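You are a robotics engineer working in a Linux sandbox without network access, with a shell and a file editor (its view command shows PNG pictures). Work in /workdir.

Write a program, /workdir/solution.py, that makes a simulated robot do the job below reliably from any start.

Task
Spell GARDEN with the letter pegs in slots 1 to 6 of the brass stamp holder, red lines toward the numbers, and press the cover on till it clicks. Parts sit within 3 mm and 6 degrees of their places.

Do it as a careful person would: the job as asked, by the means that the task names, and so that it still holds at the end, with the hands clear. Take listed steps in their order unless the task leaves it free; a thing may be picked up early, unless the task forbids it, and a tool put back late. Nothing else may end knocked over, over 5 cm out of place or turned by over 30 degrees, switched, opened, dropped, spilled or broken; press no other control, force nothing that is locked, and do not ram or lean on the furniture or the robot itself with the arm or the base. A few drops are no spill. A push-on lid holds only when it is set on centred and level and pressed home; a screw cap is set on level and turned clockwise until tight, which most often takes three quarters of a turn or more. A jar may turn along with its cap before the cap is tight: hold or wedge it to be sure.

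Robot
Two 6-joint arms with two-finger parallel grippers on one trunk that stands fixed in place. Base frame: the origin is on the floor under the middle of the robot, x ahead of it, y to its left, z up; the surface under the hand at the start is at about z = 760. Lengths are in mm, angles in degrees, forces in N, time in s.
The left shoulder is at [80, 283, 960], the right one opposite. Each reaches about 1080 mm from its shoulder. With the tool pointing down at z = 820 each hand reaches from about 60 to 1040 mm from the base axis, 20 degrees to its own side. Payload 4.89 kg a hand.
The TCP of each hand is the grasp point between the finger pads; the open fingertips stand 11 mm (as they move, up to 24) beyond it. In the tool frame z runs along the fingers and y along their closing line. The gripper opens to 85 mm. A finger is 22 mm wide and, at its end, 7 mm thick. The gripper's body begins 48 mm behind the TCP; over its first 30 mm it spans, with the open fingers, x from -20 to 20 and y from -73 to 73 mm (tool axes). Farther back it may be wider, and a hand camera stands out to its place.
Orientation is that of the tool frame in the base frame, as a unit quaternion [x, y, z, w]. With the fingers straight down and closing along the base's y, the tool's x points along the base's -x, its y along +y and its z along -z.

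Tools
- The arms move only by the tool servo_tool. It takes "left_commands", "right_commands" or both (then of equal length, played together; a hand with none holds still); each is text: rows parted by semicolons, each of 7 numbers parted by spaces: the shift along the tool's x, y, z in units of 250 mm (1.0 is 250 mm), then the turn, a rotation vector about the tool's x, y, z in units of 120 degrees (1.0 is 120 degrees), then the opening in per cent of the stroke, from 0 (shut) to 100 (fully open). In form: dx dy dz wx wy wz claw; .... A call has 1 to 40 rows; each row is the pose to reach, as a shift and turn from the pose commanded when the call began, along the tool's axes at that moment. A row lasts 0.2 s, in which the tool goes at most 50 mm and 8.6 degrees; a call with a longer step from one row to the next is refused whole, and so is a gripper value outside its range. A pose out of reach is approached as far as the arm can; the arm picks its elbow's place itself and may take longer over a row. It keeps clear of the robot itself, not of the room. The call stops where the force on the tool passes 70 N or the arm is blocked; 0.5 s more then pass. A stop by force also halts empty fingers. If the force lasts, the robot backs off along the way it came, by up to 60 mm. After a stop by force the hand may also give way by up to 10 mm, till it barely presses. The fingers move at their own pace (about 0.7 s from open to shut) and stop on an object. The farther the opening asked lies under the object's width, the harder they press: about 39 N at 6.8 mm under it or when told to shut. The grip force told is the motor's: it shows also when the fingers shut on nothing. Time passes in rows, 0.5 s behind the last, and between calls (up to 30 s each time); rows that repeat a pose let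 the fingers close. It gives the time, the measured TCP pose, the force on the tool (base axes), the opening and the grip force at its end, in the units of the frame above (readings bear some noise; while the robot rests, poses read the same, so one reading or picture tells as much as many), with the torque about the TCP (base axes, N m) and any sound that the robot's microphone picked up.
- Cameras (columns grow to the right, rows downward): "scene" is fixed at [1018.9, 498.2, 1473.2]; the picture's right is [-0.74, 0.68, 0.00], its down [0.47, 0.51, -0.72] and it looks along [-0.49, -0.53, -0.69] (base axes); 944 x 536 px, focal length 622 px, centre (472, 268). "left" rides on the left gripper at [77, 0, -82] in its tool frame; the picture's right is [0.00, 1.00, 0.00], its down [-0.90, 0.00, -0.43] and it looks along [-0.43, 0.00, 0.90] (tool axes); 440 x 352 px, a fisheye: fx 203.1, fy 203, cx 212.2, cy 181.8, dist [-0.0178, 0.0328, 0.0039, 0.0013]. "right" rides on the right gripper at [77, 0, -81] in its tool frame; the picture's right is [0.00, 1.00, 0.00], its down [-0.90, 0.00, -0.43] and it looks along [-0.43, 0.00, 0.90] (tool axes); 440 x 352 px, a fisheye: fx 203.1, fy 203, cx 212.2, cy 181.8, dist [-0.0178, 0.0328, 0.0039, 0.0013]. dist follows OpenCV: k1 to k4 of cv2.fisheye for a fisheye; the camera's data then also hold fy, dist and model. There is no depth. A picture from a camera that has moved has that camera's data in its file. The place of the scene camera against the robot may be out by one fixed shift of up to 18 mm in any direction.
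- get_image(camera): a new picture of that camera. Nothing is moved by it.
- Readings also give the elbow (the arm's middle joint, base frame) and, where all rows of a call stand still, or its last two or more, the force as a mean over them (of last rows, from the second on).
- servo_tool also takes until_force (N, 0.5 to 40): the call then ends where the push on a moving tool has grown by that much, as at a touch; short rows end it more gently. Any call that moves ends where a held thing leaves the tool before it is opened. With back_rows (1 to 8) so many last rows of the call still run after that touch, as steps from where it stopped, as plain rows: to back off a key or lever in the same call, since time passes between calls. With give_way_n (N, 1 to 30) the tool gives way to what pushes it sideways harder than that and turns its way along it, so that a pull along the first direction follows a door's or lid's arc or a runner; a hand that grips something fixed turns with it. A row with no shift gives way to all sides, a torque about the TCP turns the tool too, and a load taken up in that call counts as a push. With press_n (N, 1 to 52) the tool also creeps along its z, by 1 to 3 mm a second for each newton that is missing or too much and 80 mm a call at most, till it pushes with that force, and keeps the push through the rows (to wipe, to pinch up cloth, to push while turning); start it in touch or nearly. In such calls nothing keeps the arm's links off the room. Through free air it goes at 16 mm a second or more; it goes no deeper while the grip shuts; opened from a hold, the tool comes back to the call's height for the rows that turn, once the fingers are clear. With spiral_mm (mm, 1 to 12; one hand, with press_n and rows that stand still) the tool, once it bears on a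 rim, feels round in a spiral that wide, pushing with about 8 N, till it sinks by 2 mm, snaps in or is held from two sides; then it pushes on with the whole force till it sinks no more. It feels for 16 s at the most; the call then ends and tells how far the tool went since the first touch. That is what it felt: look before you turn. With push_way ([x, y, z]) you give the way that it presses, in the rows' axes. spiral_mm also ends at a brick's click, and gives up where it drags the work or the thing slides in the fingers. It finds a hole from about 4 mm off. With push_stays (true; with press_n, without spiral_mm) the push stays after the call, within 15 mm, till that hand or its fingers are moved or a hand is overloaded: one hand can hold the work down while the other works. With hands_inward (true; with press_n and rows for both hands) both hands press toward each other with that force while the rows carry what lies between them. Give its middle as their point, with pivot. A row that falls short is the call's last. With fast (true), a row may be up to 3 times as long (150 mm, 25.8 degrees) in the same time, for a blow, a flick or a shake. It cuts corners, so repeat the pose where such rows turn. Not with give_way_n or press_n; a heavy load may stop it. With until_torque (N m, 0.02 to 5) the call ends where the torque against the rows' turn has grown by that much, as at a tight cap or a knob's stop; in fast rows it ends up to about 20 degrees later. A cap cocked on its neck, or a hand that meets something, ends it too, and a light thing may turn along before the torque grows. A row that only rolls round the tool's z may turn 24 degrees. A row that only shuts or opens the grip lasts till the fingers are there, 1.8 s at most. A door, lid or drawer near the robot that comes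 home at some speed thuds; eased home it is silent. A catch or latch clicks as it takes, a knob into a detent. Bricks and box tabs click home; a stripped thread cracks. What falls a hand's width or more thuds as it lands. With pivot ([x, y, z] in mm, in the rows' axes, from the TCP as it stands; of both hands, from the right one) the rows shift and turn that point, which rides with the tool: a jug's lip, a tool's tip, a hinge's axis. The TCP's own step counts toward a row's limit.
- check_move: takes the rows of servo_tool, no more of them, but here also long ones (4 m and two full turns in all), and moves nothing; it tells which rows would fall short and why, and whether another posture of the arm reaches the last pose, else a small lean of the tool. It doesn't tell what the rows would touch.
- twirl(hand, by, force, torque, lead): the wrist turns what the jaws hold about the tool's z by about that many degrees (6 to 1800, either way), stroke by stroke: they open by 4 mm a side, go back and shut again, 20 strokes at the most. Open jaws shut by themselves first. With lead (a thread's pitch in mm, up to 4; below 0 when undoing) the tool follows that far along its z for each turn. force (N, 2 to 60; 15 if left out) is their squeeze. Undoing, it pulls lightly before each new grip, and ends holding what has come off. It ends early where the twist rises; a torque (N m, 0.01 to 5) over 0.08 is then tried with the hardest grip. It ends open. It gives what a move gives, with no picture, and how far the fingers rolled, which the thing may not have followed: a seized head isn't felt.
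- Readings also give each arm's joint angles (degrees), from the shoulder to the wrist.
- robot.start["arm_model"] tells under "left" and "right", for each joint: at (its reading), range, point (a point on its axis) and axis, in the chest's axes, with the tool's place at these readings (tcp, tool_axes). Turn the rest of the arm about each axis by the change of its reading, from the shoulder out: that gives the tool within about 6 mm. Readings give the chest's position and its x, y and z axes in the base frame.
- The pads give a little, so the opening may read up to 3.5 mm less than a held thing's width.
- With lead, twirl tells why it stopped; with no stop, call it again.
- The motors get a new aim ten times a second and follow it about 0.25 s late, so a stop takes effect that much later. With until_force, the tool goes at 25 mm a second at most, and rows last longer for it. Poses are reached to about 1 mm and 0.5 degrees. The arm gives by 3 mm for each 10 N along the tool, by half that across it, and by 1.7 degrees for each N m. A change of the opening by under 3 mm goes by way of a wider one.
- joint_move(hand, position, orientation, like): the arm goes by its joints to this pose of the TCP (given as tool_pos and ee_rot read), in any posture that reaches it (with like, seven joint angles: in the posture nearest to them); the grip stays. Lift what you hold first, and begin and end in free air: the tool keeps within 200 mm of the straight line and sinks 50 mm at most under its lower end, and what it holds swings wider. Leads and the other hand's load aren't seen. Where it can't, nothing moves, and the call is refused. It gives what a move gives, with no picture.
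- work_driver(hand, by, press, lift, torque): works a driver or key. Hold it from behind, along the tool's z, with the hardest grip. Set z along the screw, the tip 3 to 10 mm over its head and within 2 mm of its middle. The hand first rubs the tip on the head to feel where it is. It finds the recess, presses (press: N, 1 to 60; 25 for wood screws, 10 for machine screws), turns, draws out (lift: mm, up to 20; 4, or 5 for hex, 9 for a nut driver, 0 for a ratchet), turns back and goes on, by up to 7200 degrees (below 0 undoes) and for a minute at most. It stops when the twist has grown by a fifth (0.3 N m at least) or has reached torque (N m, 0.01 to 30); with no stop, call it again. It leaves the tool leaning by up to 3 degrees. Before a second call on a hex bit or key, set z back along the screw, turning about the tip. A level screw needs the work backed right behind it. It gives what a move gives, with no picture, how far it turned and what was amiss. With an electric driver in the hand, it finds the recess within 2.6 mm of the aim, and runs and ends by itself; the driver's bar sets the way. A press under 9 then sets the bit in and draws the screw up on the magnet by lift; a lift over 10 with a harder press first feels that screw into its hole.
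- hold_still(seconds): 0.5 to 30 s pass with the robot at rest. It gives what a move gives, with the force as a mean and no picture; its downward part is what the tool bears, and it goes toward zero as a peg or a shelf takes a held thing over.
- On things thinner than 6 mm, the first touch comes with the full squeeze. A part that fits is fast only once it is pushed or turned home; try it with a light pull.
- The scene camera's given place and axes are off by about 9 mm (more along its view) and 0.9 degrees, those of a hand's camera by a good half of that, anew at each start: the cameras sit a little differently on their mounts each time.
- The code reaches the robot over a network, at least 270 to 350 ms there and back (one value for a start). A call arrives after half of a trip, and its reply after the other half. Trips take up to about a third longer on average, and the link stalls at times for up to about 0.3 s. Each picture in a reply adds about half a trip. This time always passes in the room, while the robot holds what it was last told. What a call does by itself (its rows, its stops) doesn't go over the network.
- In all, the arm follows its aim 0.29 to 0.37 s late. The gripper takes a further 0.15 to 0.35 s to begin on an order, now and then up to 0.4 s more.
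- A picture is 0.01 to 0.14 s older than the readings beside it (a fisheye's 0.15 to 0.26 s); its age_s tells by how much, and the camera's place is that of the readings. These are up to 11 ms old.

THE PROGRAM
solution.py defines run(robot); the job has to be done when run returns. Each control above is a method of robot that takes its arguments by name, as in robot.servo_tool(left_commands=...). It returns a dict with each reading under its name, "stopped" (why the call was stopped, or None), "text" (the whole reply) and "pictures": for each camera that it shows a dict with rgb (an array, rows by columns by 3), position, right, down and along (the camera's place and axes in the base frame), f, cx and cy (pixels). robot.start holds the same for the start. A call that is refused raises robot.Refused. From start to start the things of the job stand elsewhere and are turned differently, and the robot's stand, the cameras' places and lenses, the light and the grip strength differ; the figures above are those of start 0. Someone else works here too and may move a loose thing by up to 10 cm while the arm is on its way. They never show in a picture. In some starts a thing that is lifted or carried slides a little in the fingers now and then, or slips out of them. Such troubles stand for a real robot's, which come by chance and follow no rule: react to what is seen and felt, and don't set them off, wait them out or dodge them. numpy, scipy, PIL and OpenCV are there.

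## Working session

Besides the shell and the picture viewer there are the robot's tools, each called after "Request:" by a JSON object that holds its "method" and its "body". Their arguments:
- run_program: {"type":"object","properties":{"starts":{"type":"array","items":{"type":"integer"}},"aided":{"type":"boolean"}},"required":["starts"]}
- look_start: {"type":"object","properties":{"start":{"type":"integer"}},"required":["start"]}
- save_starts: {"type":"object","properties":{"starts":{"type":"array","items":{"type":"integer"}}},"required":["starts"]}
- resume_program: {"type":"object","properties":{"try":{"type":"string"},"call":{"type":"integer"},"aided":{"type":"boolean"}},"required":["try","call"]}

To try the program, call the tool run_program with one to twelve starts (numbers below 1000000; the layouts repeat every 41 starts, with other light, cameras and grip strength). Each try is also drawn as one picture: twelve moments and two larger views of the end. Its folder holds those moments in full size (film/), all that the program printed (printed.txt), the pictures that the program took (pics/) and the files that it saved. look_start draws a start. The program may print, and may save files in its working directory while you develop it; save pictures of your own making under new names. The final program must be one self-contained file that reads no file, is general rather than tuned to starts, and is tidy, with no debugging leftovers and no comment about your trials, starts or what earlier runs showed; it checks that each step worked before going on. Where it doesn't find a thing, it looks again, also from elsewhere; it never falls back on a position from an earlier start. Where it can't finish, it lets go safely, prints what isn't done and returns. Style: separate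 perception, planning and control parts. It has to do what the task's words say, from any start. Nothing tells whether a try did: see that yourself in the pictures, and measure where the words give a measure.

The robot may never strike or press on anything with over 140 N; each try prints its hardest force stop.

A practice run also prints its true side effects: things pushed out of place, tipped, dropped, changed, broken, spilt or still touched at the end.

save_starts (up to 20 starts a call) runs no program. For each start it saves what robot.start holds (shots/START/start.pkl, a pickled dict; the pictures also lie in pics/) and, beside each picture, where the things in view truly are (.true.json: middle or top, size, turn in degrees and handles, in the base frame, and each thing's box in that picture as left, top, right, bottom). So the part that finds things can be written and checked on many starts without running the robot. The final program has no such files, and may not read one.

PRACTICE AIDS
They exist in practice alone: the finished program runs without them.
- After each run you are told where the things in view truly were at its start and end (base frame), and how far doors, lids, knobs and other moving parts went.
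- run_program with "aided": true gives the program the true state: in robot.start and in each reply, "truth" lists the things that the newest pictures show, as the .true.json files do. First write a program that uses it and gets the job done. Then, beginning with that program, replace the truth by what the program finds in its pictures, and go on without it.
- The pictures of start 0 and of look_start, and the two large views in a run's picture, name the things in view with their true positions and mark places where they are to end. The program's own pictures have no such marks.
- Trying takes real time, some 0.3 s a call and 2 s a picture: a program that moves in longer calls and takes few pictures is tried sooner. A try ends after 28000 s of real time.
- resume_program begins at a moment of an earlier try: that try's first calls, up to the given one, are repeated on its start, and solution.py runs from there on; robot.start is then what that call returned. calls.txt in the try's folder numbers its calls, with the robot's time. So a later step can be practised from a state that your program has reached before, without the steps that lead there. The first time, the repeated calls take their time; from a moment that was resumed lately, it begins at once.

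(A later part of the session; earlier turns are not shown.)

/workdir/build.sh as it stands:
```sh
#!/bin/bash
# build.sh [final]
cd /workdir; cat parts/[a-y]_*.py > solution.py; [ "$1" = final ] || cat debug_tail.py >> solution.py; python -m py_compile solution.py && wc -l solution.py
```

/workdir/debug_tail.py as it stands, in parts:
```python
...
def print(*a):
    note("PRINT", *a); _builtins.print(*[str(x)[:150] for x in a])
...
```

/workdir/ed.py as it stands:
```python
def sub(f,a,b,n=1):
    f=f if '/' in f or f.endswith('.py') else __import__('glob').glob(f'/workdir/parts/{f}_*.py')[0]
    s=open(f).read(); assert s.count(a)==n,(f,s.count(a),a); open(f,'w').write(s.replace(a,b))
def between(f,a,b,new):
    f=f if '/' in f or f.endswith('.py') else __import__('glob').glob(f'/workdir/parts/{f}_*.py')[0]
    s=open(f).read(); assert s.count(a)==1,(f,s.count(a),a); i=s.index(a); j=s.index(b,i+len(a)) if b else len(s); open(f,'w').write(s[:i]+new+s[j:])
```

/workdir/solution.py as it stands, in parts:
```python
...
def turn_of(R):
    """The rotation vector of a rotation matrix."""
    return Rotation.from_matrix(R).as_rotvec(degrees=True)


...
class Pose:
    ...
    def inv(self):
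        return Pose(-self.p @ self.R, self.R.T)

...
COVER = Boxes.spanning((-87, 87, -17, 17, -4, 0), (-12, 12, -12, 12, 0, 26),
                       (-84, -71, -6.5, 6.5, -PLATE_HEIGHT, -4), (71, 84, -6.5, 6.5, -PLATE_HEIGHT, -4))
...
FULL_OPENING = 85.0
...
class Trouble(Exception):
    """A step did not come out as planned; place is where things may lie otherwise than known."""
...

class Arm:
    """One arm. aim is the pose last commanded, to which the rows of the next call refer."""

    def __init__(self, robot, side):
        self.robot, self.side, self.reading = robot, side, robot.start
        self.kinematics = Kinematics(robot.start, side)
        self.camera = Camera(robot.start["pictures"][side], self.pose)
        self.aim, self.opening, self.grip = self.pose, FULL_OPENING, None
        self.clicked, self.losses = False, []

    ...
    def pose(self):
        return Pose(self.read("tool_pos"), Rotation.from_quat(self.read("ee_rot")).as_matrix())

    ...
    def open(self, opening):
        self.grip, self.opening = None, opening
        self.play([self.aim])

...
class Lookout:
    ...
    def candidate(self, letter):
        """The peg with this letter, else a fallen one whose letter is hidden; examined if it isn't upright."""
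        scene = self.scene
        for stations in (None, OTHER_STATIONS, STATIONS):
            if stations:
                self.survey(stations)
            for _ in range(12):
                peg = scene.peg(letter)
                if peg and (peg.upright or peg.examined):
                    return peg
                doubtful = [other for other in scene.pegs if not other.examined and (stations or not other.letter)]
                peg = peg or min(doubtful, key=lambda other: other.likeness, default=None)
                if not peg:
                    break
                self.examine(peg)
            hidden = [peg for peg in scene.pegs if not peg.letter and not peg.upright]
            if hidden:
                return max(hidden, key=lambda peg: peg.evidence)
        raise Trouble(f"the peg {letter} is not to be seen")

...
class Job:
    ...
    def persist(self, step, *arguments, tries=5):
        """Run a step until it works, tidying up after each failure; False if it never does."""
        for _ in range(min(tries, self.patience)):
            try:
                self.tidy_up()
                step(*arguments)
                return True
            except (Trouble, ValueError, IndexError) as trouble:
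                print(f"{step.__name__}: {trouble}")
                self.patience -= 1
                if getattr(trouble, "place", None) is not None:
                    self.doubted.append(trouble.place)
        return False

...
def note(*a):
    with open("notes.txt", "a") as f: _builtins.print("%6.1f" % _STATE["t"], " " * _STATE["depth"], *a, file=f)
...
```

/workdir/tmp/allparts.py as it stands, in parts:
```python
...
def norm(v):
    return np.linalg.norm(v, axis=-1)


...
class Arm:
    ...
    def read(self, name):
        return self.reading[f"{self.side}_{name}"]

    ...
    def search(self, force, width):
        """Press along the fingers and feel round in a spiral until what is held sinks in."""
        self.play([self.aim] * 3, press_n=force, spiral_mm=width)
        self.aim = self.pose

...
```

```bash
cd /workdir; grep -v "^ *[0-9.]* *\. \(left\|right\)" runs/054_start3013/notes.txt | cut -c1-210 | sed -n '45,175p'
```

```text
            Peg(S mid [662.75 144.73 786.33] yaw 170.2 z[0. 0. 1.] like 0.97 ev 1.30)
            Peg(None mid [645.31 295.66 771.73] yaw -160.1 z[-0.34  0.94 -0.02] like 0.00 ev 1.35)
            Peg(None mid [587.44 156.28 778.54] yaw 36.1 z[ 0.42  0.91 -0.06] like 0.00 ev 1.12)] cpu 11.4
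 662.0  > set_letter [0]
 662.0   > candidate [G]
 662.0    > examine [Peg(None mid [645.31 295.66 771.73] yaw -160.1 z[-0.34  0.94 -0.02] like 0.00 ev 1.35)]
 696.3     view26 left candidate/examine/look [644.7 281.4 850.7]
 701.5     view27 left candidate/examine/look [668.  241.8 835.1]
 706.9     view28 left candidate/examine/look [659.2 290.2 851.4]
 706.9     < find_pegs [Peg(D mid [604.91 251.67 786.65] yaw -110.1 z[0. 0. 1.] like 0.98 ev 1.88)
            Peg(E mid [644.77 295.9  772.81] yaw 18.5 z[-0.32  0.95 -0.01] like 0.94 ev 1.41)] cpu 0.8
 706.9    > examine [Peg(None mid [587.44 156.28 778.54] yaw 36.1 z[ 0.42  0.91 -0.06] like 0.00 ev 1.12)]
 715.4     view29 left candidate/examine/look [578.8 147.1 857.9]
 720.5     view30 left candidate/examine/look [563.9 101.2 835.1]
 725.7     view31 left candidate/examine/look [592.5 143.1 857.5]
 725.7     < find_pegs [Peg(T mid [602.71 184.68 786.58] yaw -12.3 z[0. 0. 1.] like 0.98 ev 1.26)
            Peg(None mid [587.63 156.42 778.5 ] yaw -113.7 z[0.41 0.9  0.11] like 0.00 ev 0.60)] cpu 0.7
 725.7   < candidate Peg(None mid [587.63 156.42 778.5 ] yaw -113.7 z[0.41 0.9  0.11] like 0.00 ev 0.60) cpu 1.8
 725.7   < regrip [Pickup(left w26 open 38 cost 3.8 <[20.79  0.    3.  ] yaw 180.0 z[-0.87  0.   -0.5 ]>) _] cpu 0.5
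 725.7   > pick_peg [Peg(None mid [587.63 156.42 778.5 ] yaw -113.7 z[0.41 0.9  0.11] like 0.00 ev 0.60)
            Pickup(left w26 open 38 cost 3.8 <[20.79  0.    3.  ] yaw 180.0 z[-0.87  0.   -0.5 ]>)]
 731.5    view32 left set_letter/fetch/pick_peg [603.8 190.9 846.2]
 731.5    < confirm_peg None cpu 0.0
 731.5  PRINT set_letter: the peg is not where it was
 731.5  > search_around [[587.63 156.42 778.5 ]]
 738.8   view33 left search_around/overviews/look [584.8  99.6 918.5]
 741.4   view34 left search_around/overviews/look [703.5 158.  919.5]
 744.1   view35 left search_around/overviews/look [581.3 218.5 919.6]
 744.1    < letters_seated {} cpu 0.0
 744.1    < letters_seated {} cpu 0.0
 744.1   < find_holder <[702.51 -73.46 780.03] yaw -89.3 z[0. 0. 1.]> cpu 0.3
 744.1   < find_pegs [Peg(T mid [603.22 184.7  786.09] yaw -12.9 z[0. 0. 1.] like 0.97 ev 1.28)
            Peg(S mid [662.34 144.36 787.53] yaw 170.9 z[0. 0. 1.] like 0.97 ev 1.04)
            Peg(A mid [695.87  73.87 787.19] yaw 165.3 z[0. 0. 1.] like 0.97 ev 1.76)
            Peg(D mid [605.48 251.46 786.45] yaw -110.8 z[0. 0. 1.] like 0.96 ev 1.79)
            Peg(None mid [587.88 155.99 777.33] yaw 110.5 z[0.43 0.9  0.03] like 0.00 ev 0.95)
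            Peg(None mid [645.41 295.57 772.9 ] yaw 18.9 z[-0.32  0.95 -0.01] like 0.00 ev 1.55)] cpu 1.7
 744.1  > set_letter [0]
 744.1   > candidate [G]
 744.1    > examine [Peg(None mid [587.88 155.99 777.33] yaw 110.5 z[0.43 0.9  0.03] like 0.00 ev 0.95)]
 753.8     view36 left candidate/examine/look [579.9 146.9 856.1]
 758.8     view37 left candidate/examine/look [566.1 100.6 834.2]
 764.2     view38 left candidate/examine/look [594.4 143.5 855.6]
 764.2     < find_pegs [Peg(T mid [602.67 184.74 786.44] yaw -12.1 z[0. 0. 1.] like 0.98 ev 1.27)
            Peg(None mid [587.4  156.02 777.79] yaw 63.5 z[0.42 0.9  0.09] like 0.00 ev 0.66)] cpu 0.7
 764.2   < candidate Peg(None mid [587.4  156.02 777.79] yaw 63.5 z[0.42 0.9  0.09] like 0.00 ev 0.66) cpu 0.9
 764.2   < regrip [Pickup(left w26 open 38 cost 4.2 <[-20.79   0.     3.  ] yaw -0.0 z[ 0.87 -0.   -0.5 ]>) _] cpu 0.4
 764.2   > pick_peg [Peg(None mid [587.4  156.02 777.79] yaw 63.5 z[0.42 0.9  0.09] like 0.00 ev 0.66)
            Pickup(left w26 open 38 cost 4.2 <[-20.79   0.     3.  ] yaw -0.0 z[ 0.87 -0.   -0.5 ]>)]
 769.7    view39 left set_letter/fetch/pick_peg [604.9 192.7 845.1]
 769.7    < confirm_peg None cpu 0.0
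 769.7    > take [left <[595.55 173.84 800.39] yaw 65.2 z[-0.17 -0.38 -0.91]>]
 776.0         TRUE letter g peg [587.0, 155.0, 779.0] yaw -17.0 tilt 90 [768.0, 789.0]
 776.0         TRUE letter t peg [601.0, 185.0, 786.0] yaw -15.0 tilt 0 [768.0, 805.0]
 776.0   < pick_peg left cpu 0.1
 776.0   > put_down [left]
 781.2        TRUE letter g peg [599.0, 101.0, 835.0] yaw 65.0 tilt 6 [816.0, 855.0]
 781.2        TRUE letter t peg [601.0, 186.0, 786.0] yaw -18.0 tilt 0 [768.0, 805.0]
 785.8        TRUE letter g peg [600.0, 100.0, 787.0] yaw 65.0 tilt 6 [768.0, 807.0]
 787.4        TRUE letter g peg [600.0, 98.0, 786.0] yaw 65.0 tilt 0 [768.0, 805.0]
 789.6   > candidate [G]
 789.6    > examine [Peg(None mid [600.4  100.09 791.31] yaw 65.2 z[0. 0. 1.] like 0.00 ev 0.00)]
 796.9     view40 left candidate/examine/look [613.6  95.2 869.5]
 801.9     view41 left candidate/examine/look [661.2 103.7 834.8]
 807.1     view42 left candidate/examine/look [609.5 109.1 869.4]
 807.1     < find_pegs [Peg(G mid [599.68  98.39 786.31] yaw 65.4 z[0. 0. 1.] like 0.98 ev 1.31)] cpu 0.3
 807.1   < candidate Peg(G mid [599.68  98.39 786.31] yaw 65.4 z[0. 0. 1.] like 0.98 ev 1.31) cpu 0.5
 807.1   > pick_peg [Peg(G mid [599.68  98.39 786.31] yaw 65.4 z[0. 0. 1.] like 0.98 ev 1.31)
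            Pickup(left w26 open 38 cost 2.1 <[ 0.    0.   13.01] yaw -0.0 z[ 0.  0. -1.]>)]
 815.6    view43 left set_letter/fetch/pick_peg [598.2  99.3 842.7]
 815.6    < confirm_peg Peg(G mid [599.44  98.42 786.53] yaw 65.0 z[0. 0. 1.] like 0.95 ev 1.19) cpu 0.1
 815.6    > take [left <[599.44  98.42 818.03] yaw 65.0 z[ 0.  0. -1.]>]
 820.8         TRUE letter g peg [599.0, 99.0, 787.0] yaw 65.0 tilt 0 [768.0, 805.0]
 820.8   < pick_peg left cpu 0.2
 820.8   > insert [left 0]
 820.8    > fit_in [left <[-55.   0.  18.] yaw 0.0 z[0. 0. 1.]> 19.00 9.00]
 826.1         TRUE letter g peg [660.0, 27.0, 849.0] yaw -172.0 tilt 0 [830.0, 868.0]
 829.9         TRUE letter g peg [703.0, -20.0, 838.0] yaw -90.0 tilt 0 [820.0, 857.0]
 829.9     view44 left fit_in/sight/measure_load [702.5 -20.  870.1]
 829.9     < find_held_peg <[702.61 -19.68 856.63] yaw -89.5 z[ 0. -0.  1.]> cpu 0.0
 829.9     < track_holder <[702.31 -74.57 780.03] yaw -89.5 z[0. 0. 1.]> cpu 0.0
 833.6         TRUE letter g peg [702.0, -19.0, 799.0] yaw -89.0 tilt 0 [780.0, 817.0]
 833.6         TRUE letter g peg [701.0, -20.0, 798.0] yaw -89.0 tilt 0 [780.0, 817.0]
 833.6     view45 left fit_in/sight/measure_load [701.7 -19.8 834.9]
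 833.6     < find_held_peg <[701.88 -19.45 817.67] yaw -89.7 z[ 0. -0.  1.]> cpu 0.0
 833.6     < track_holder <[702.79 -74.32 780.03] yaw -89.5 z[0. 0. 1.]> cpu 0.0
 835.9         TRUE letter g peg [702.0, -20.0, 802.0] yaw -89.0 tilt 0 [783.0, 820.0]
 839.3         TRUE letter g peg [702.0, -19.0, 779.0] yaw -89.0 tilt 0 [761.0, 798.0]
 843.2    > check_seated [left 0]
 843.2     view46 left set_letter/insert/check_seated [701.7 -19.6 843.5]
 843.2     < track_holder <[702.53 -74.5  780.03] yaw -89.5 z[0. 0. 1.]> cpu 0.1
 843.2  > set_letter [1]
 843.2   > candidate [A]
 843.2   < candidate Peg(A mid [695.87  73.87 787.19] yaw 165.3 z[0. 0. 1.] like 0.97 ev 1.76) cpu 0.0
 843.2   > pick_peg [Peg(A mid [695.87  73.87 787.19] yaw 165.3 z[0. 0. 1.] like 0.97 ev 1.76)
            Pickup(left w26 open 38 cost 2.5 <[ 2.    0.   13.01] yaw -0.0 z[ 0.  0. -1.]>)]
 850.5    view47 left set_letter/fetch/pick_peg [693.   74.  844.1]
 850.5    < confirm_peg Peg(A mid [695.85  74.29 786.53] yaw 165.2 z[0. 0. 1.] like 0.97 ev 1.91) cpu 0.2
 850.5    > take [left <[693.91  74.8  818.03] yaw 165.2 z[ 0.  0. -1.]>]
 855.8   < pick_peg left cpu 0.2
 855.8   > insert [left 1]
 855.8    > fit_in [left <[-32.4   0.   18. ] yaw 0.0 z[0. 0. 1.]> 19.00 9.00]
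 861.2         TRUE letter a peg [702.0, -42.0, 838.0] yaw -89.0 tilt 0 [820.0, 857.0]
 862.7     view48 left fit_in/sight/measure_load [702.3 -44.  868.3]
 862.7     < find_held_peg <[702.47 -42.26 856.37] yaw -89.4 z[0. 0. 1.]> cpu 0.0
 862.7     < track_holder <[702.93 -74.61 780.03] yaw -89.5 z[0. 0. 1.]> cpu 0.0
 866.4         TRUE letter a peg [702.0, -41.0, 805.0] yaw -89.0 tilt 0 [786.0, 823.0]
 866.4     view49 left fit_in/sight/measure_load [701.6 -42.9 835.3]
 866.4     < find_held_peg <[701.86 -41.18 823.59] yaw -89.5 z[-0.  0.  1.]> cpu 0.0
 866.4     < track_holder <[702.66 -74.65 780.03] yaw -89.5 z[0. 0. 1.]> cpu 0.0
 868.7         TRUE letter a peg [703.0, -43.0, 802.0] yaw -89.0 tilt 0 [783.0, 820.0]
 872.3         TRUE letter a peg [703.0, -42.0, 779.0] yaw -89.0 tilt 0 [761.0, 798.0]
 875.8    > check_seated [left 1]
 875.8     view50 left set_letter/insert/check_seated [702.4 -44.2 844.8]
 875.8     < track_holder <[702.89 -74.42 780.03] yaw -89.4 z[0. 0. 1.]> cpu 0.1
 875.8  > set_letter [2]
 875.8   > candidate [R]
 875.8   < candidate Peg(R mid [ 585.43 -181.77  778.35] yaw -172.6 z[0. 0. 1.] like 0.97 ev 1.86) cpu 0.0
 875.8   > pick_peg [Peg(R mid [ 585.43 -181.77  778.35] yaw -172.6 z[0. 0. 1.] like 0.97 ev 1.86)
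            Pickup(right w26 open 38 cost 2.0 <[ 2.    0.   13.01] yaw -0.0 z[ 0.  0. -1.]>)]
 885.4    view51 right set_letter/fetch/pick_peg [ 584.5 -182.4  845. ]
 885.4    < confirm_peg Peg(R mid [ 585.27 -182.15  778.53] yaw -172.6 z[0. 0. 1.] like 0.99 ev 2.09) cpu 0.2
 885.4    > take [right <[ 583.28 -182.41  810.03] yaw -172.6 z[ 0.  0. -1.]>]
 891.1   < pick_peg right cpu 0.2
 891.1   > insert [right 2]
 891.1    > fit_in [right <[-10.4   0.   18. ] yaw 0.0 z[0. 0. 1.]> 19.00 9.00]
 896.3         TRUE letter r peg [702.0, -63.0, 838.0] yaw -90.0 tilt 0 [819.0, 856.0]
 897.5     view52 right fit_in/sight/measure_load [702.4 -65.8 867.3]
 897.5     < find_held_peg <[702.51 -63.21 856.64] yaw -89.4 z[0. 0. 1.]> cpu 0.0
 897.5     < track_holder <[702.75 -74.63 780.03] yaw -89.4 z[0. 0. 1.]> cpu 0.0
 901.2         TRUE letter r peg [703.0, -64.0, 798.0] yaw -90.0 tilt 1 [780.0, 817.0]
```

```bash
cd /workdir; cat > tmp/e4.py <<'EOF'
from ed import *
sub('g','''class Arm:
''','''class NotFound(Trouble):
    """A search of the whole working area was in vain, so that it is no use to repeat it at once."""


class Arm:
''')
sub('h','''raise Trouble(f"the peg {letter} is not to be seen")''','''raise NotFound(f"the peg {letter} is not to be seen")''')
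sub('h','''                self.patience -= 1
''','''                self.patience -= 1
                if isinstance(trouble, NotFound):
                    break
''')
EOF
PYTHONPATH=.:tmp:$PYTHONPATH python tmp/e4.py
cat > faults2.py <<'EOF'


# ---------------------------------------------------------------- practice only: let go at random while carrying
_F = dict(rng=None, left=__N__, cover=__C__)
_play2 = Arm.play
def _faulty_play(self, poses, **o):
    if _F["rng"] is None: _F["rng"] = np.random.default_rng(int(abs(self.robot.start["pictures"]["left"]["rgb"].astype(int).sum())))
    rng, grip = _F["rng"], self.grip
    kind = grip and ("cover" if grip.solid is COVER else "left")
    if grip and not o and len(poses) > 9 and _F[kind] > 0 and rng.random() < (0.5 if kind == "cover" else 0.3):
        _F[kind] -= 1; k = rng.integers(3, len(poses) - 2); poses = poses[:k + 4]
        steps = [self.aim.inv() @ pose for pose in poses]
        rows = [np.r_[s.p / 250, turn_of(s.R) / 120, 100 * (self.opening if i < k else grip.width + 8) / FULL_OPENING] for i, s in enumerate(steps)]
        self.reading = self.robot.servo_tool(**{self.side + "_commands": "; ".join(" ".join(f"{v:.6f}" for v in r) for r in rows)})
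        self.aim = self.pose; self.open(grip.width + 8); self.losses.append(self.pose.p)
        note("FAULT: let go at", self.pose.p)
        raise Trouble(f"DROP {'cover' if kind == 'cover' else _STATE['job'].letter_in_hand} at {self.pose.p.round()}", self.pose.p)
    return _play2(self, poses, **o)
Arm.play = _faulty_play
EOF
cat > buildd.sh <<'EOF'
#!/bin/bash
# buildd.sh PEG_DROPS COVER_DROPS
cd /workdir; ./build.sh >/dev/null; sed "s/__N__/$1/; s/__C__/$2/" faults2.py >> solution.py; python -m py_compile solution.py && wc -l solution.py
EOF
chmod +x buildd.sh; ./buildd.sh 3 1
```

```text
2136 solution.py
```

Request:
{"method": "run_program", "body": {"starts": [150,151,152,153,154,155,156,157], "aided": true}}

```text
start 150: the program ran to its end; ended at 833 s after 325 calls; force stops 0; side effects: none; picture: runs/055_start150/film.png
truly, at the start (base frame, mm): stamp holder middle [625.0, -13.0, 777.0], turned -146.0 degrees; letter g peg middle [652.0, 309.0, 786.0], turned -159.0 degrees; letter a peg middle [653.0, 206.0, 786.0], turned -21.0 degrees; letter r peg middle [567.0, -395.0, 770.0], turned -85.0 degrees; letter d peg middle [546.0, 185.0, 786.0], turned 31.0 degrees; letter e peg middle [525.0, 308.0, 786.0], turned -170.0 degrees; letter n peg middle [479.0, -146.0, 773.0], turned 83.0 degrees; clear cover middle [675.0, -240.0, 793.0], turned -90.0 degrees; letter b peg middle [575.0, -240.0, 786.0], turned 93.0 degrees; second letter board middle [630.0, -240.0, 764.0], turned -90.0 degrees; letter t peg middle [606.0, 294.0, 786.0], turned -2.0 degrees; letter s peg middle [671.0, 264.0, 786.0], turned 179.0 degrees; first letter board middle [613.0, 262.0, 764.0], turned -86.0 degrees; square acrylic block middle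 [802.0, -172.0, 770.0], turned -77.0 degrees; long lettering stamp middle [802.0, -172.0, 764.0], turned 103.0 degrees; ink pad lid middle [864.0, -278.0, 766.0], turned -4.0 degrees
truly, at the end (base frame, mm): stamp holder middle [625.0, -13.0, 777.0], turned -146.0 degrees; letter g peg middle [672.0, 16.0, 779.0], turned -146.0 degrees; letter a peg middle [653.0, 3.0, 779.0], turned -146.0 degrees; letter r peg middle [635.0, -9.0, 779.0], turned -146.0 degrees; letter d peg middle [617.0, -22.0, 779.0], turned -146.0 degrees; letter e peg middle [599.0, -34.0, 779.0], turned -146.0 degrees; letter n peg middle [581.0, -46.0, 779.0], turned -146.0 degrees; clear cover middle [626.0, -15.0, 805.0], turned -146.0 degrees; letter t peg middle [606.0, 294.0, 786.0], turned -2.0 degrees; letter b peg middle [575.0, -240.0, 786.0], turned 93.0 degrees; first letter board middle [613.0, 262.0, 764.0], turned -86.0 degrees; white tag middle [790.0, -610.0, 760.0], turned -96.0 degrees; letter s peg middle [671.0, 264.0, 786.0], turned 179.0 degrees; second letter board middle [630.0, -240.0, 764.0], turned -90.0 degrees
truly, parts that move: heat tool switch slides from 0 (shut) to 12 (open) mm: 0 at the start, 0 to 0 on the way, 0 at the end; blocks drawer slides from 0 (shut) to 125 (open) mm: 0 at the start, 0 to 0 on the way, 0 at the end; inks drawer slides from 0 (shut) to 125 (open) mm: 0 at the start, 0 to 0 on the way, 0 at the end
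set_letter: the peg is not where it was
set_letter: DROP A at [641.  47. 882.]
set_letter: DROP None at [ 576. -386.  882.]
set_letter: the left hand lost what it held
set_cover: DROP cover at [625. -15. 892.]
GARDEN is set and the cover has clicked on.

start 151: the program ran to its end; ended at 504 s after 204 calls; force stops 0; side effects: none; picture: runs/055_start151/film.png
truly, at the start (base frame, mm): stamp holder middle [701.0, -42.0, 777.0], turned -143.0 degrees; letter g peg middle [583.0, 228.0, 786.0], turned 93.0 degrees; letter a peg middle [724.0, 66.0, 778.0], turned -72.0 degrees; letter r peg middle [672.0, -255.0, 786.0], turned -177.0 degrees; letter d peg middle [710.0, 257.0, 786.0], turned 10.0 degrees; letter e peg middle [593.0, 69.0, 770.0], turned -41.0 degrees; letter n peg middle [665.0, -402.0, 786.0], turned -124.0 degrees; clear cover middle [721.0, -307.0, 793.0], turned -92.0 degrees; letter b peg middle [621.0, -304.0, 786.0], turned 91.0 degrees; letter t peg middle [648.0, 233.0, 786.0], turned -3.0 degrees; second letter board middle [676.0, -305.0, 764.0], turned -92.0 degrees; first letter board middle [655.0, 202.0, 764.0], turned -87.0 degrees; letter s peg middle [713.0, 203.0, 786.0], turned 178.0 degrees; square acrylic block middle [852.0, -222.0, 770.0], turned -77.0 degrees; long lettering stamp middle [852.0, -222.0, 764.0], turned 103.0 degrees
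truly, at the end (base frame, mm): stamp holder middle [701.0, -42.0, 777.0], turned -143.0 degrees; letter g peg middle [747.0, -12.0, 779.0], turned -143.0 degrees; letter a peg middle [729.0, -25.0, 779.0], turned -143.0 degrees; letter r peg middle [712.0, -38.0, 779.0], turned -143.0 degrees; letter d peg middle [694.0, -52.0, 779.0], turned -143.0 degrees; letter e peg middle [676.0, -65.0, 779.0], turned -143.0 degrees; letter n peg middle [659.0, -78.0, 779.0], turned -143.0 degrees; clear cover middle [703.0, -45.0, 805.0], turned -143.0 degrees; letter b peg middle [622.0, -304.0, 786.0], turned 91.0 degrees; second letter board middle [676.0, -305.0, 764.0], turned -92.0 degrees; letter t peg middle [648.0, 233.0, 786.0], turned -3.0 degrees; white tag middle [840.0, -660.0, 760.0], turned -96.0 degrees; first letter board middle [655.0, 202.0, 764.0], turned -87.0 degrees; letter s peg middle [713.0, 203.0, 786.0], turned 178.0 degrees
set_letter: the peg is not where it was
set_letter: the peg is not where it was
GARDEN is set and the cover has clicked on.

start 152: the program ran to its end; ended at 445 s after 187 calls; force stops 0; side effects: none; picture: runs/055_start152/film.png
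truly, at the start (base frame, mm): stamp holder middle [668.0, 4.0, 777.0], turned -78.0 degrees; letter g peg middle [533.0, 228.0, 786.0], turned -126.0 degrees; letter a peg middle [539.0, 107.0, 778.0], turned -59.0 degrees; letter r peg middle [627.0, -191.0, 786.0], turned 24.0 degrees; letter d peg middle [596.0, 331.0, 786.0], turned 49.0 degrees; letter e peg middle [569.0, 295.0, 786.0], turned -150.0 degrees; letter n peg middle [528.0, -279.0, 786.0], turned 41.0 degrees; clear cover middle [698.0, -319.0, 789.0], turned 153.0 degrees; letter t peg middle [627.0, 302.0, 786.0], turned -11.0 degrees; letter b peg middle [559.0, -235.0, 786.0], turned 86.0 degrees; letter s peg middle [686.0, 263.0, 786.0], turned 170.0 degrees; second letter board middle [614.0, -241.0, 764.0], turned -97.0 degrees; first letter board middle [629.0, 270.0, 764.0], turned -95.0 degrees; square acrylic block middle [802.0, -172.0, 770.0], turned -77.0 degrees; long lettering stamp middle [802.0, -172.0, 764.0], turned 103.0 degrees; ink pad lid middle [864.0, -278.0, 766.0], turned -4.0 degrees
truly, at the end (base frame, mm): stamp holder middle [668.0, 4.0, 777.0], turned -78.0 degrees; letter g peg middle [659.0, 58.0, 779.0], turned -77.0 degrees; letter a peg middle [663.0, 36.0, 779.0], turned -77.0 degrees; letter r peg middle [668.0, 15.0, 779.0], turned -77.0 degrees; letter d peg middle [673.0, -7.0, 779.0], turned -77.0 degrees; letter e peg middle [678.0, -28.0, 779.0], turned -78.0 degrees; letter n peg middle [683.0, -50.0, 779.0], turned -78.0 degrees; clear cover middle [671.0, 4.0, 805.0], turned 103.0 degrees; letter t peg middle [627.0, 302.0, 786.0], turned -11.0 degrees; letter b peg middle [559.0, -235.0, 786.0], turned 86.0 degrees; first letter board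 middle [629.0, 270.0, 764.0], turned -95.0 degrees; white tag middle [790.0, -610.0, 760.0], turned -96.0 degrees; letter s peg middle [686.0, 263.0, 786.0], turned 170.0 degrees; second letter board middle [614.0, -241.0, 764.0], turned -97.0 degrees
set_letter: DROP N at [ 561. -233.  882.]
GARDEN is set and the cover has clicked on.

start 153: the program ran to its end; ended at 924 s after 352 calls; force stops 0; side effects: none; picture: runs/055_start153/film.png
truly, at the start (base frame, mm): stamp holder middle [706.0, 104.0, 777.0], turned -163.0 degrees; letter g peg middle [606.0, 316.0, 786.0], turned -49.0 degrees; letter a peg middle [704.0, 447.0, 773.0], turned -160.0 degrees; letter r peg middle [627.0, -92.0, 786.0], turned 91.0 degrees; letter d peg middle [586.0, 426.0, 773.0], turned 166.0 degrees; letter e peg middle [621.0, 210.0, 786.0], turned 104.0 degrees; letter n peg middle [644.0, -251.0, 786.0], turned 125.0 degrees; clear cover middle [698.0, -181.0, 793.0], turned -91.0 degrees; letter b peg middle [598.0, -179.0, 786.0], turned 92.0 degrees; second letter board middle [653.0, -180.0, 764.0], turned -91.0 degrees; letter t peg middle [671.0, 325.0, 786.0], turned 5.0 degrees; first letter board middle [682.0, 294.0, 764.0], turned -79.0 degrees; letter s peg middle [740.0, 303.0, 786.0], turned -174.0 degrees; square acrylic block middle [852.0, -72.0, 770.0], turned -77.0 degrees; long lettering stamp middle [852.0, -72.0, 764.0], turned 103.0 degrees; ink pad lid middle [914.0, -178.0, 766.0], turned -4.0 degrees
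truly, at the end (base frame, mm): stamp holder middle [706.0, 104.0, 777.0], turned -163.0 degrees; letter g peg middle [760.0, 118.0, 779.0], turned -163.0 degrees; letter a peg middle [738.0, 111.0, 779.0], turned -163.0 degrees; letter r peg middle [718.0, 104.0, 779.0], turned -163.0 degrees; letter d peg middle [697.0, 98.0, 779.0], turned -163.0 degrees; letter e peg middle [675.0, 91.0, 779.0], turned -163.0 degrees; letter n peg middle [655.0, 85.0, 779.0], turned -163.0 degrees; clear cover middle [707.0, 101.0, 805.0], turned -163.0 degrees; letter t peg middle [671.0, 325.0, 786.0], turned 5.0 degrees; first letter board middle [682.0, 294.0, 764.0], turned -79.0 degrees; letter s peg middle [740.0, 303.0, 786.0], turned -174.0 degrees; white tag middle [840.0, -510.0, 760.0], turned -96.0 degrees; letter b peg middle [598.0, -179.0, 786.0], turned 92.0 degrees; second letter board middle [653.0, -180.0, 764.0], turned -91.0 degrees
truly, parts that move: heat tool switch slides from 0 (shut) to 12 (open) mm: 0 at the start, 0 to 0 on the way, 0 at the end
set_letter: DROP R at [709.  88. 881.]
set_letter: DROP D at [595. 459. 882.]
set_letter: DROP D at [694.  95. 882.]
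set_cover: DROP cover at [708. 102. 890.]
GARDEN is set and the cover has clicked on.

start 154: the program ran to its end; ended at 999 s after 367 calls; force stops 0; side effects: none; picture: runs/055_start154/film.png
truly, at the start (base frame, mm): stamp holder middle [698.0, 103.0, 777.0], turned 173.0 degrees; letter g peg middle [659.0, 254.0, 786.0], turned -59.0 degrees; letter a peg middle [795.0, 451.0, 770.0], turned 11.0 degrees; letter r peg middle [743.0, -208.0, 786.0], turned -18.0 degrees; letter d peg middle [624.0, 365.0, 786.0], turned -166.0 degrees; letter e peg middle [671.0, 423.0, 786.0], turned -6.0 degrees; letter n peg middle [700.0, -191.0, 786.0], turned -15.0 degrees; clear cover middle [614.0, -39.0, 789.0], turned 163.0 degrees; letter b peg middle [610.0, -109.0, 786.0], turned 87.0 degrees; second letter board middle [664.0, -115.0, 764.0], turned -96.0 degrees; letter t peg middle [674.0, 356.0, 786.0], turned 3.0 degrees; first letter board middle [683.0, 325.0, 764.0], turned -81.0 degrees; letter s peg middle [741.0, 332.0, 786.0], turned -176.0 degrees; square acrylic block middle [852.0, -72.0, 770.0], turned -77.0 degrees; long lettering stamp middle [852.0, -72.0, 764.0], turned 103.0 degrees; ink pad lid middle [914.0, -178.0, 766.0], turned -4.0 degrees
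truly, at the end (base frame, mm): stamp holder middle [698.0, 102.0, 777.0], turned 172.0 degrees; letter g peg middle [752.0, 92.0, 779.0], turned 173.0 degrees; letter a peg middle [730.0, 95.0, 779.0], turned 173.0 degrees; letter r peg middle [708.0, 98.0, 779.0], turned 172.0 degrees; letter d peg middle [687.0, 101.0, 779.0], turned 172.0 degrees; letter e peg middle [665.0, 104.0, 779.0], turned 172.0 degrees; letter n peg middle [643.0, 107.0, 779.0], turned 173.0 degrees; clear cover middle [698.0, 99.0, 805.0], turned -8.0 degrees; letter t peg middle [674.0, 356.0, 786.0], turned 3.0 degrees; first letter board middle [683.0, 325.0, 764.0], turned -81.0 degrees; letter s peg middle [741.0, 332.0, 786.0], turned -176.0 degrees; white tag middle [840.0, -510.0, 760.0], turned -96.0 degrees
truly, parts that move: heat tool switch slides from 0 (shut) to 12 (open) mm: 0 at the start, 0 to 0 on the way, 0 at the end
set_letter: DROP G at [687. 204. 881.]
set_letter: DROP G at [670. 129. 882.]
set_letter: DROP A at [625. 292. 855.]
set_letter: the right hand lost what it held
set_cover: DROP cover at [700. 101. 890.]
GARDEN is set and the cover has clicked on.

start 155: the program ran to its end; ended at 629 s after 252 calls; force stops 0; side effects: none; picture: runs/055_start155/film.png
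truly, at the start (base frame, mm): stamp holder middle [694.0, 20.0, 777.0], turned -63.0 degrees; letter g peg middle [600.0, 414.0, 773.0], turned 2.0 degrees; letter a peg middle [597.0, 216.0, 786.0], turned 86.0 degrees; letter r peg middle [699.0, -145.0, 786.0], turned -72.0 degrees; letter d peg middle [764.0, 155.0, 778.0], turned 61.0 degrees; letter e peg middle [794.0, 307.0, 778.0], turned -73.0 degrees; letter n peg middle [657.0, -300.0, 786.0], turned 105.0 degrees; clear cover middle [710.0, -263.0, 789.0], turned -93.0 degrees; letter b peg middle [611.0, -211.0, 786.0], turned 87.0 degrees; letter t peg middle [675.0, 311.0, 786.0], turned -1.0 degrees; letter s peg middle [741.0, 283.0, 786.0], turned -180.0 degrees; first letter board middle [683.0, 280.0, 764.0], turned -85.0 degrees; second letter board middle [665.0, -216.0, 764.0], turned -96.0 degrees; square acrylic block middle [852.0, -122.0, 770.0], turned -77.0 degrees; long lettering stamp middle [852.0, -122.0, 764.0], turned 103.0 degrees; pink ledger card middle [916.0, 83.0, 763.0], turned -82.0 degrees
truly, at the end (base frame, mm): stamp holder middle [606.0, 35.0, 777.0], turned -65.0 degrees; letter g peg middle [586.0, 87.0, 779.0], turned -66.0 degrees; letter a peg middle [595.0, 66.0, 779.0], turned -65.0 degrees; letter r peg middle [604.0, 47.0, 779.0], turned -65.0 degrees; letter d peg middle [614.0, 27.0, 779.0], turned -65.0 degrees; letter e peg middle [623.0, 6.0, 779.0], turned -65.0 degrees; letter n peg middle [632.0, -13.0, 779.0], turned -66.0 degrees; clear cover middle [609.0, 37.0, 805.0], turned -66.0 degrees; letter t peg middle [675.0, 311.0, 786.0], turned -1.0 degrees; first letter board middle [683.0, 280.0, 764.0], turned -85.0 degrees; letter b peg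 middle [611.0, -211.0, 786.0], turned 87.0 degrees; letter s peg middle [741.0, 283.0, 786.0], turned -180.0 degrees; white tag middle [840.0, -560.0, 760.0], turned -96.0 degrees; second letter board middle [665.0, -216.0, 764.0], turned -96.0 degrees
truly, parts that move: heat tool switch slides from 0 (shut) to 12 (open) mm: 0 at the start, 0 to 0 on the way, 0 at the end
set_letter: DROP D at [692.  93. 882.]
set_letter: DROP N at [ 652. -249.  882.]
set_cover: DROP cover at [ 685. -189.  885.]
GARDEN is set and the cover has clicked on.

start 156: the program ran to its end; ended at 1831 s after 668 calls; force stops 0; side effects: wd d on the floor; picture: runs/055_start156/film.png
truly, at the start (base frame, mm): stamp holder middle [652.0, 79.0, 777.0], turned -33.0 degrees; letter g peg middle [554.0, 249.0, 786.0], turned -10.0 degrees; letter a peg middle [530.0, 346.0, 786.0], turned -177.0 degrees; letter r peg middle [625.0, -301.0, 770.0], turned -102.0 degrees; letter d peg middle [646.0, 403.0, 786.0], turned -1.0 degrees; letter e peg middle [750.0, 361.0, 771.0], turned 180.0 degrees; letter n peg middle [624.0, -50.0, 786.0], turned 172.0 degrees; clear cover middle [570.0, -195.0, 789.0], turned 174.0 degrees; letter b peg middle [575.0, -140.0, 786.0], turned 93.0 degrees; second letter board middle [630.0, -140.0, 764.0], turned -90.0 degrees; letter t peg middle [614.0, 354.0, 786.0], turned -13.0 degrees; first letter board middle [615.0, 321.0, 764.0], turned -97.0 degrees; letter s peg middle [672.0, 312.0, 786.0], turned 168.0 degrees; square acrylic block middle [802.0, -72.0, 770.0], turned -77.0 degrees; long lettering stamp middle [802.0, -72.0, 764.0], turned 103.0 degrees; ink pad lid middle [864.0, -178.0, 766.0], turned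 -4.0 degrees
truly, at the end (base frame, mm): stamp holder middle [652.0, 79.0, 777.0], turned -33.0 degrees; letter g peg middle [608.0, 112.0, 779.0], turned -33.0 degrees; letter a peg middle [626.0, 99.0, 779.0], turned -33.0 degrees; letter r peg middle [645.0, 88.0, 779.0], turned -33.0 degrees; letter d peg middle [-182.0, 278.0, 13.0], turned -72.0 degrees; letter e peg middle [682.0, 64.0, 779.0], turned -33.0 degrees; letter n peg middle [701.0, 52.0, 779.0], turned -33.0 degrees; clear cover middle [570.0, -196.0, 789.0], turned 174.0 degrees; letter t peg middle [614.0, 354.0, 786.0], turned -13.0 degrees; first letter board middle [615.0, 321.0, 764.0], turned -97.0 degrees; letter s peg middle [672.0, 312.0, 786.0], turned 168.0 degrees; white tag middle [790.0, -510.0, 760.0], turned -96.0 degrees; heat tool switch middle [910.0, -521.0, 820.0], slid to 0.0 (shut 0.0, open 12.0); letter b peg middle [575.0, -140.0, 786.0], turned 93.0 degrees
truly, parts that move: heat tool switch slides from 0 (shut) to 12 (open) mm: 0 at the start, 0 to 0 on the way, 0 at the end
set_letter: DROP D at [654. 363. 882.]
set_letter: DROP None at [595. 393. 882.]
set_letter: the peg D is not to be seen
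set_letter: DROP E at [610. 250. 883.]
set_letter: the peg E is not to be seen
set_letter: the peg is not where it was
set_letter: the peg D is not to be seen
set_letter: the peg D is not to be seen
Not done: D is not in slot 4; the cover is not on

start 157: the program ran to its end; ended at 886 s after 343 calls; force stops 0; side effects: none; picture: runs/055_start157/film.png
truly, at the start (base frame, mm): stamp holder middle [675.0, 147.0, 777.0], turned -83.0 degrees; letter g peg middle [578.0, 276.0, 786.0], turned 108.0 degrees; letter a peg middle [589.0, 343.0, 786.0], turned 131.0 degrees; letter r peg middle [575.0, 6.0, 786.0], turned -97.0 degrees; letter d peg middle [729.0, 457.0, 786.0], turned -160.0 degrees; letter e peg middle [656.0, 287.0, 786.0], turned -179.0 degrees; letter n peg middle [728.0, -118.0, 786.0], turned 146.0 degrees; clear cover middle [568.0, -203.0, 789.0], turned 123.0 degrees; letter b peg middle [575.0, -90.0, 786.0], turned 93.0 degrees; letter t peg middle [626.0, 402.0, 786.0], turned -10.0 degrees; letter s peg middle [687.0, 364.0, 786.0], turned 171.0 degrees; second letter board middle [630.0, -90.0, 764.0], turned -90.0 degrees; first letter board middle [629.0, 370.0, 764.0], turned -94.0 degrees; square acrylic block middle [802.0, -22.0, 770.0], turned -77.0 degrees; long lettering stamp middle [802.0, -22.0, 764.0], turned 103.0 degrees
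truly, at the end (base frame, mm): stamp holder middle [675.0, 147.0, 777.0], turned -83.0 degrees; letter g peg middle [671.0, 201.0, 779.0], turned -83.0 degrees; letter a peg middle [674.0, 180.0, 779.0], turned -83.0 degrees; letter r peg middle [676.0, 158.0, 779.0], turned -83.0 degrees; letter d peg middle [679.0, 136.0, 779.0], turned -83.0 degrees; letter e peg middle [682.0, 114.0, 779.0], turned -83.0 degrees; letter n peg middle [684.0, 92.0, 779.0], turned -83.0 degrees; clear cover middle [678.0, 147.0, 805.0], turned 97.0 degrees; letter t peg middle [626.0, 402.0, 786.0], turned -10.0 degrees; first letter board middle [629.0, 370.0, 764.0], turned -94.0 degrees; letter s peg middle [687.0, 364.0, 786.0], turned 171.0 degrees; white tag middle [790.0, -460.0, 760.0], turned -96.0 degrees; heat tool switch middle [910.0, -471.0, 820.0], slid to 0.0 (shut 0.0, open 12.0)
truly, parts that move: heat tool switch slides from 0 (shut) to 12 (open) mm: 0 at the start, 0 to 0 on the way, 0 at the end
set_letter: DROP G at [607. 253. 882.]
set_letter: DROP G at [559. 102. 882.]
set_letter: DROP None at [586.  38. 881.]
set_letter: the left hand lost what it held
GARDEN is set and the cover has clicked on.
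```

```bash
cd /workdir; cat > tmp/drops.py <<'EOF'
import glob,re,sys,numpy as np
for f in sorted(sum((glob.glob(f'runs/{p}*/notes.txt') for p in sys.argv[1:]),[])):
    L=open(f).read().split('\n'); last={}
    for i,l in enumerate(L):
        m=re.search(r'TRUE (letter \w peg|clear cover) \[(.*?)\] yaw (\S+) tilt (\S+) \[(.*?)\]',l)
        if m: last[m[1]]=(np.array(eval(m[2])),m[4],eval(m[5]),i)
        if 'PRINT' in l and ('DROP' in l or 'lost what' in l):
            t=float(l.split()[0]); 
            hand=[x for x in L[i:i+3] if 'search_around' in x]
            if not hand: continue
            at=np.array([float(x) for x in re.search(r'\[\[(.*?)\]\]',hand[0])[1].split()])
            k=max(last,key=lambda k:last[k][3]-0*1) if last else None
            cands={}
            for j in range(max(0,i-12),min(len(L),i+25)):
                m=re.search(r'TRUE (letter \w peg|clear cover) \[(.*?)\] yaw (\S+) tilt (\S+) \[(.*?)\]',L[j])
                if m and abs(float(L[j].split()[0])-t)<14: cands.setdefault(m[1],[]).append((eval(m[2]),m[4],eval(m[5])[0]-760))
            s=' | '.join(f"{k[7] if 'peg' in k else 'cover'}: low {max(c[2] for c in v):.0f} tilt {max(v,key=lambda c:c[2])[1]} -> {v[-1][0]} tilt {v[-1][1]} d={np.linalg.norm(np.array(v[-1][0][:2])-at[:2]):.0f}" for k,v in cands.items())
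            print(f.split('/')[1],t,'real' if 'lost' in l and 'purpose' not in l else 'inj',at.round(),s)
EOF
python tmp/drops.py 055 054 047 03 02 | cut -c1-220
```

```text
020_start29 160.7 inj [ 698. -146.  882.] cover: low 63 tilt 3 -> (665.0, -264.0, 784.0) tilt 103 d=122 | r: low 8 tilt 90 -> (641.0, -194.0, 778.0) tilt 90 d=74
020_start29 255.4 inj [ 620. -370.  851.] cover: low 39 tilt 3 -> (565.0, -404.0, 779.0) tilt 114 d=65
020_start29 355.8 real [ 572. -399.  859.] cover: low -9 tilt 61 -> (592.0, -383.0, 783.0) tilt 61 d=26
020_start29 449.8 inj [ 619. -370.  855.] cover: low 44 tilt 3 -> (569.0, -399.0, 780.0) tilt 114 d=58
020_start29 796.9 inj [647.  -2. 907.] cover: low 90 tilt 0 -> (617.0, -18.0, 779.0) tilt 111 d=34
020_start29 886.4 real [574. -50. 865.] cover: low -6 tilt 103 -> (577.0, -48.0, 776.0) tilt 103 d=4
020_start46 162.8 inj [ 645. -103.  883.] cover: low 64 tilt 3 -> (711.0, -150.0, 782.0) tilt 96 d=81
020_start46 264.1 inj [660. -57. 847.] cover: low 41 tilt 0 -> (657.0, -20.0, 778.0) tilt 63 d=37
020_start46 372.9 inj [662. -22. 851.] cover: low 46 tilt 0 -> (658.0, 33.0, 777.0) tilt 90 d=55
021_start29 158.5 inj [ 698. -146.  882.] cover: low 64 tilt 3 -> (683.0, -214.0, 787.0) tilt 46 d=69 | r: low 8 tilt 120 -> (607.0, -223.0, 778.0) tilt 90 d=119
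021_start29 254.4 inj [ 583. -452.  847.] cover: low 40 tilt 0 -> (626.0, -425.0, 778.0) tilt 63 d=51
021_start46 161.1 inj [ 645. -104.  883.] cover: low 65 tilt 3 -> (644.0, -156.0, 789.0) tilt 3 d=52
021_start46 715.4 inj [ 627. -160.  851.] cover: low 40 tilt 3 -> (645.0, -154.0, 789.0) tilt 3 d=19 | r: low 8 tilt 0 -> (608.0, -157.0, 786.0) tilt 0 d=19
021_start46 765.0 inj [ 667. -147.  854.] cover: low 43 tilt 3 -> (624.0, -159.0, 786.0) tilt 63 d=45 | r: low 8 tilt 90 -> (576.0, -158.0, 778.0) tilt 90 d=92
021_start46 947.3 inj [616. 129. 876.] cover: low 74 tilt 0 -> (609.0, 157.0, 776.0) tilt 103 d=29
021_start46 1129.0 inj [640.  19. 876.] cover: low 76 tilt 0 -> (645.0, -5.0, 778.0) tilt 63 d=25
022_start29 162.2 inj [ 700. -149.  882.] cover: low 64 tilt 3 -> (674.0, -291.0, 785.0) tilt 90 d=144
022_start29 272.8 inj [ 588. -453.  848.] cover: low 40 tilt 0 -> (631.0, -408.0, 776.0) tilt 103 d=62
022_start29 394.2 inj [ 621. -446.  851.] cover: low 44 tilt 0 -> (669.0, -434.0, 778.0) tilt 63 d=50
022_start29 510.3 inj [621.  -6. 878.] cover: low 75 tilt 0 -> (608.0, -14.0, 778.0) tilt 63 d=15
022_start46 164.9 inj [ 648. -102.  882.] cover: low 65 tilt 3 -> (630.0, -170.0, 786.0) tilt 63 d=70 | r: low 8 tilt 3 -> (598.0, -157.0, 787.0) tilt 3 d=74
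022_start46 289.6 inj [658. -62. 849.] cover: low 35 tilt 1 -> (659.0, 1.0, 776.0) tilt 103 d=63
022_start46 468.0 inj [ 662. -166.  853.] cover: low 45 tilt 3 -> (678.0, -181.0, 789.0) tilt 3 d=22
022_start46 529.3 inj [618. 128. 878.] cover: low 75 tilt 1 -> (613.0, 156.0, 777.0) tilt 90 d=28
022_start46 594.9 real [610. 152. 882.] cover: low -12 tilt 118 -> (619.0, 182.0, 780.0) tilt 118 d=31
022_start46 782.7 inj [613. 133. 879.] cover: low 76 tilt 0 -> (609.0, 135.0, 778.0) tilt 63 d=4
023_start66 418.8 real [610. 240. 859.] e: low 76 tilt 58 -> (697.0, 207.0, 774.0) tilt 82 d=93
023_start74 169.1 real [578. 223. 881.] a: low 8 tilt 1 -> (557.0, 282.0, 786.0) tilt 0 d=63
029_start66 703.3 real [ 676. -207.  883.] cover: low 0 tilt 3 -> (679.0, -245.0, 789.0) tilt 3 d=38
030_start106 217.8 real [644. -38. 881.] a: low 8 tilt 0 -> (630.0, 109.0, 786.0) tilt 0 d=147
030_start78 197.6 real [638. 172. 882.] a: low 0 tilt 0 -> (636.0, 183.0, 778.0) tilt 0 d=11
031_start112 241.8 real [727. 149. 883.] a: low 8 tilt 0 -> (705.0, 244.0, 786.0) tilt 0 d=97
031_start113 296.8 real [590.  41. 855.] a: low 0 tilt 90 -> (556.0, 35.0, 770.0) tilt 90 d=34
031_start113 447.8 real [666. 180. 883.] d: low 8 tilt 0 -> (630.0, 340.0, 786.0) tilt 0 d=164
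031_start116 387.5 real [ 579. -175.  882.] cover: low 0 tilt 0 -> (569.0, -199.0, 785.0) tilt 0 d=26
031_start116 549.6 real [601. 137. 883.] a: low 1 tilt 1 -> (674.0, 180.0, 779.0) tilt 0 d=85 | cover: low 66 tilt 4 -> (625.0, 137.0, 777.0) tilt 99 d=24
031_start122 552.4 real [ 706. -213.  881.] n: low 0 tilt 90 -> (723.0, -306.0, 770.0) tilt 90 d=95
032_start123 480.3 real [ 617. -312.  863.] r: low 73 tilt 45 -> (624.0, -266.0, 781.0) tilt 90 d=46 | b: low 8 tilt 0 -> (612.0, -240.0, 786.0) tilt 0 d=72
032_start123 1644.0 real [ 635. -158.  882.] r: low 8 tilt 90 -> (592.0, -280.0, 778.0) tilt 90 d=130
032_start124 209.7 real [605. -77. 882.] r: low 8 tilt 1 -> (595.0, -109.0, 778.0) tilt 0 d=33
032_start124 306.6 real [588.  10. 866.] e: low 0 tilt 0 -> (610.0, 70.0, 778.0) tilt 0 d=65
032_start125 216.1 real [579.  10. 882.] r: low 0 tilt 180 -> (628.0, 0.0, 778.0) tilt 180 d=50
032_start131 426.4 real [ 621. -184.  883.] n: low 0 tilt 0 -> (607.0, -269.0, 778.0) tilt 0 d=86
047_start139 154.1 real [593.  66. 881.] g: low 8 tilt 1 -> (483.0, -77.0, 773.0) tilt 90 d=181
047_start146 421.2 real [ 672. -162.  887.] cover: low 0 tilt 3 -> (684.0, -305.0, 789.0) tilt 3 d=143
054_start3013 985.9 real [622. 296. 864.] e: low 71 tilt 24 -> (608.0, 272.0, 773.0) tilt 71 d=28
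055_start150 209.6 inj [641.  47. 882.] a: low 8 tilt 0 -> (610.0, 180.0, 786.0) tilt 0 d=136
055_start150 347.5 inj [ 576. -386.  882.] r: low 0 tilt 90 -> (556.0, -364.0, 770.0) tilt 90 d=30
055_start150 505.4 real [570. 101. 883.] e: low 8 tilt 0 -> (529.0, 283.0, 786.0) tilt 0 d=186
055_start150 745.6 inj [625. -15. 892.] cover: low 0 tilt 3 -> (647.0, -134.0, 789.0) tilt 3 d=121
055_start152 335.7 inj [ 561. -233.  882.] n: low 8 tilt 0 -> (543.0, -258.0, 786.0) tilt 0 d=31
055_start153 267.8 inj [709.  88. 881.] r: low 8 tilt 1 -> (687.0, 34.0, 778.0) tilt 0 d=59
055_start153 350.0 inj [595. 459. 882.] d: low 0 tilt 90 -> (589.0, 437.0, 773.0) tilt 90 d=23
055_start153 440.4 inj [694.  95. 882.] d: low 5 tilt 82 -> (658.0, 279.0, 781.0) tilt 82 d=188
055_start153 669.6 inj [708. 102. 890.] cover: low -13 tilt 143 -> (689.0, 166.0, 785.0) tilt 143 d=66
055_start154 153.9 inj [687. 204. 881.] g: low 0 tilt 90 -> (720.0, 153.0, 773.0) tilt 90 d=61
055_start154 248.7 inj [670. 129. 882.] g: low 0 tilt 180 -> (759.0, 164.0, 778.0) tilt 180 d=95
055_start154 420.1 inj [625. 292. 855.] a: low 8 tilt 90 -> (616.0, 301.0, 778.0) tilt 90 d=12
055_start154 635.8 real [677. -72. 882.] n: low 8 tilt 0 -> (690.0, -131.0, 786.0) tilt 0 d=61
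055_start154 733.6 inj [700. 101. 890.] cover: low -7 tilt 116 -> (694.0, 61.0, 780.0) tilt 116 d=41
055_start155 365.3 inj [692.  93. 882.] d: low 0 tilt 0 -> (708.0, 105.0, 778.0) tilt 0 d=20
055_start155 459.7 inj [ 652. -249.  882.] n: low 8 tilt 0 -> (656.0, -290.0, 786.0) tilt 0 d=41
055_start155 549.5 inj [ 685. -189.  885.] cover: low 0 tilt 3 -> (709.0, -261.0, 789.0) tilt 3 d=76
055_start156 360.8 inj [654. 363. 882.] d: low 8 tilt 1 -> (622.0, 408.0, 778.0) tilt 90 d=55
055_start156 401.2 inj [595. 393. 882.] d: low 8 tilt 90 -> (-182.0, 278.0, 13.0) tilt 90 d=785
055_start156 804.5 inj [610. 250. 883.] e: low 8 tilt 89 -> (632.0, 311.0, 778.0) tilt 90 d=65
055_start157 153.6 inj [607. 253. 882.] g: low 8 tilt 1 -> (544.0, 85.0, 770.0) tilt 90 d=180
055_start157 411.5 inj [559. 102. 882.] g: low 0 tilt 90 -> (578.0, 31.0, 770.0) tilt 90 d=74 | r: low 8 tilt 0 -> (575.0, 1.0, 786.0) tilt 0 d=102
055_start157 479.6 inj [586.  38. 881.] g: low 0 tilt 90 -> (591.0, 58.0, 770.0) tilt 90 d=21 | r: low 8 tilt 0 -> (576.0, -1.0, 786.0) tilt 0 d=40
055_start157 525.2 real [609.  56. 858.] g: low 0 tilt 90 -> (490.0, 122.0, 770.0) tilt 90 d=136
```

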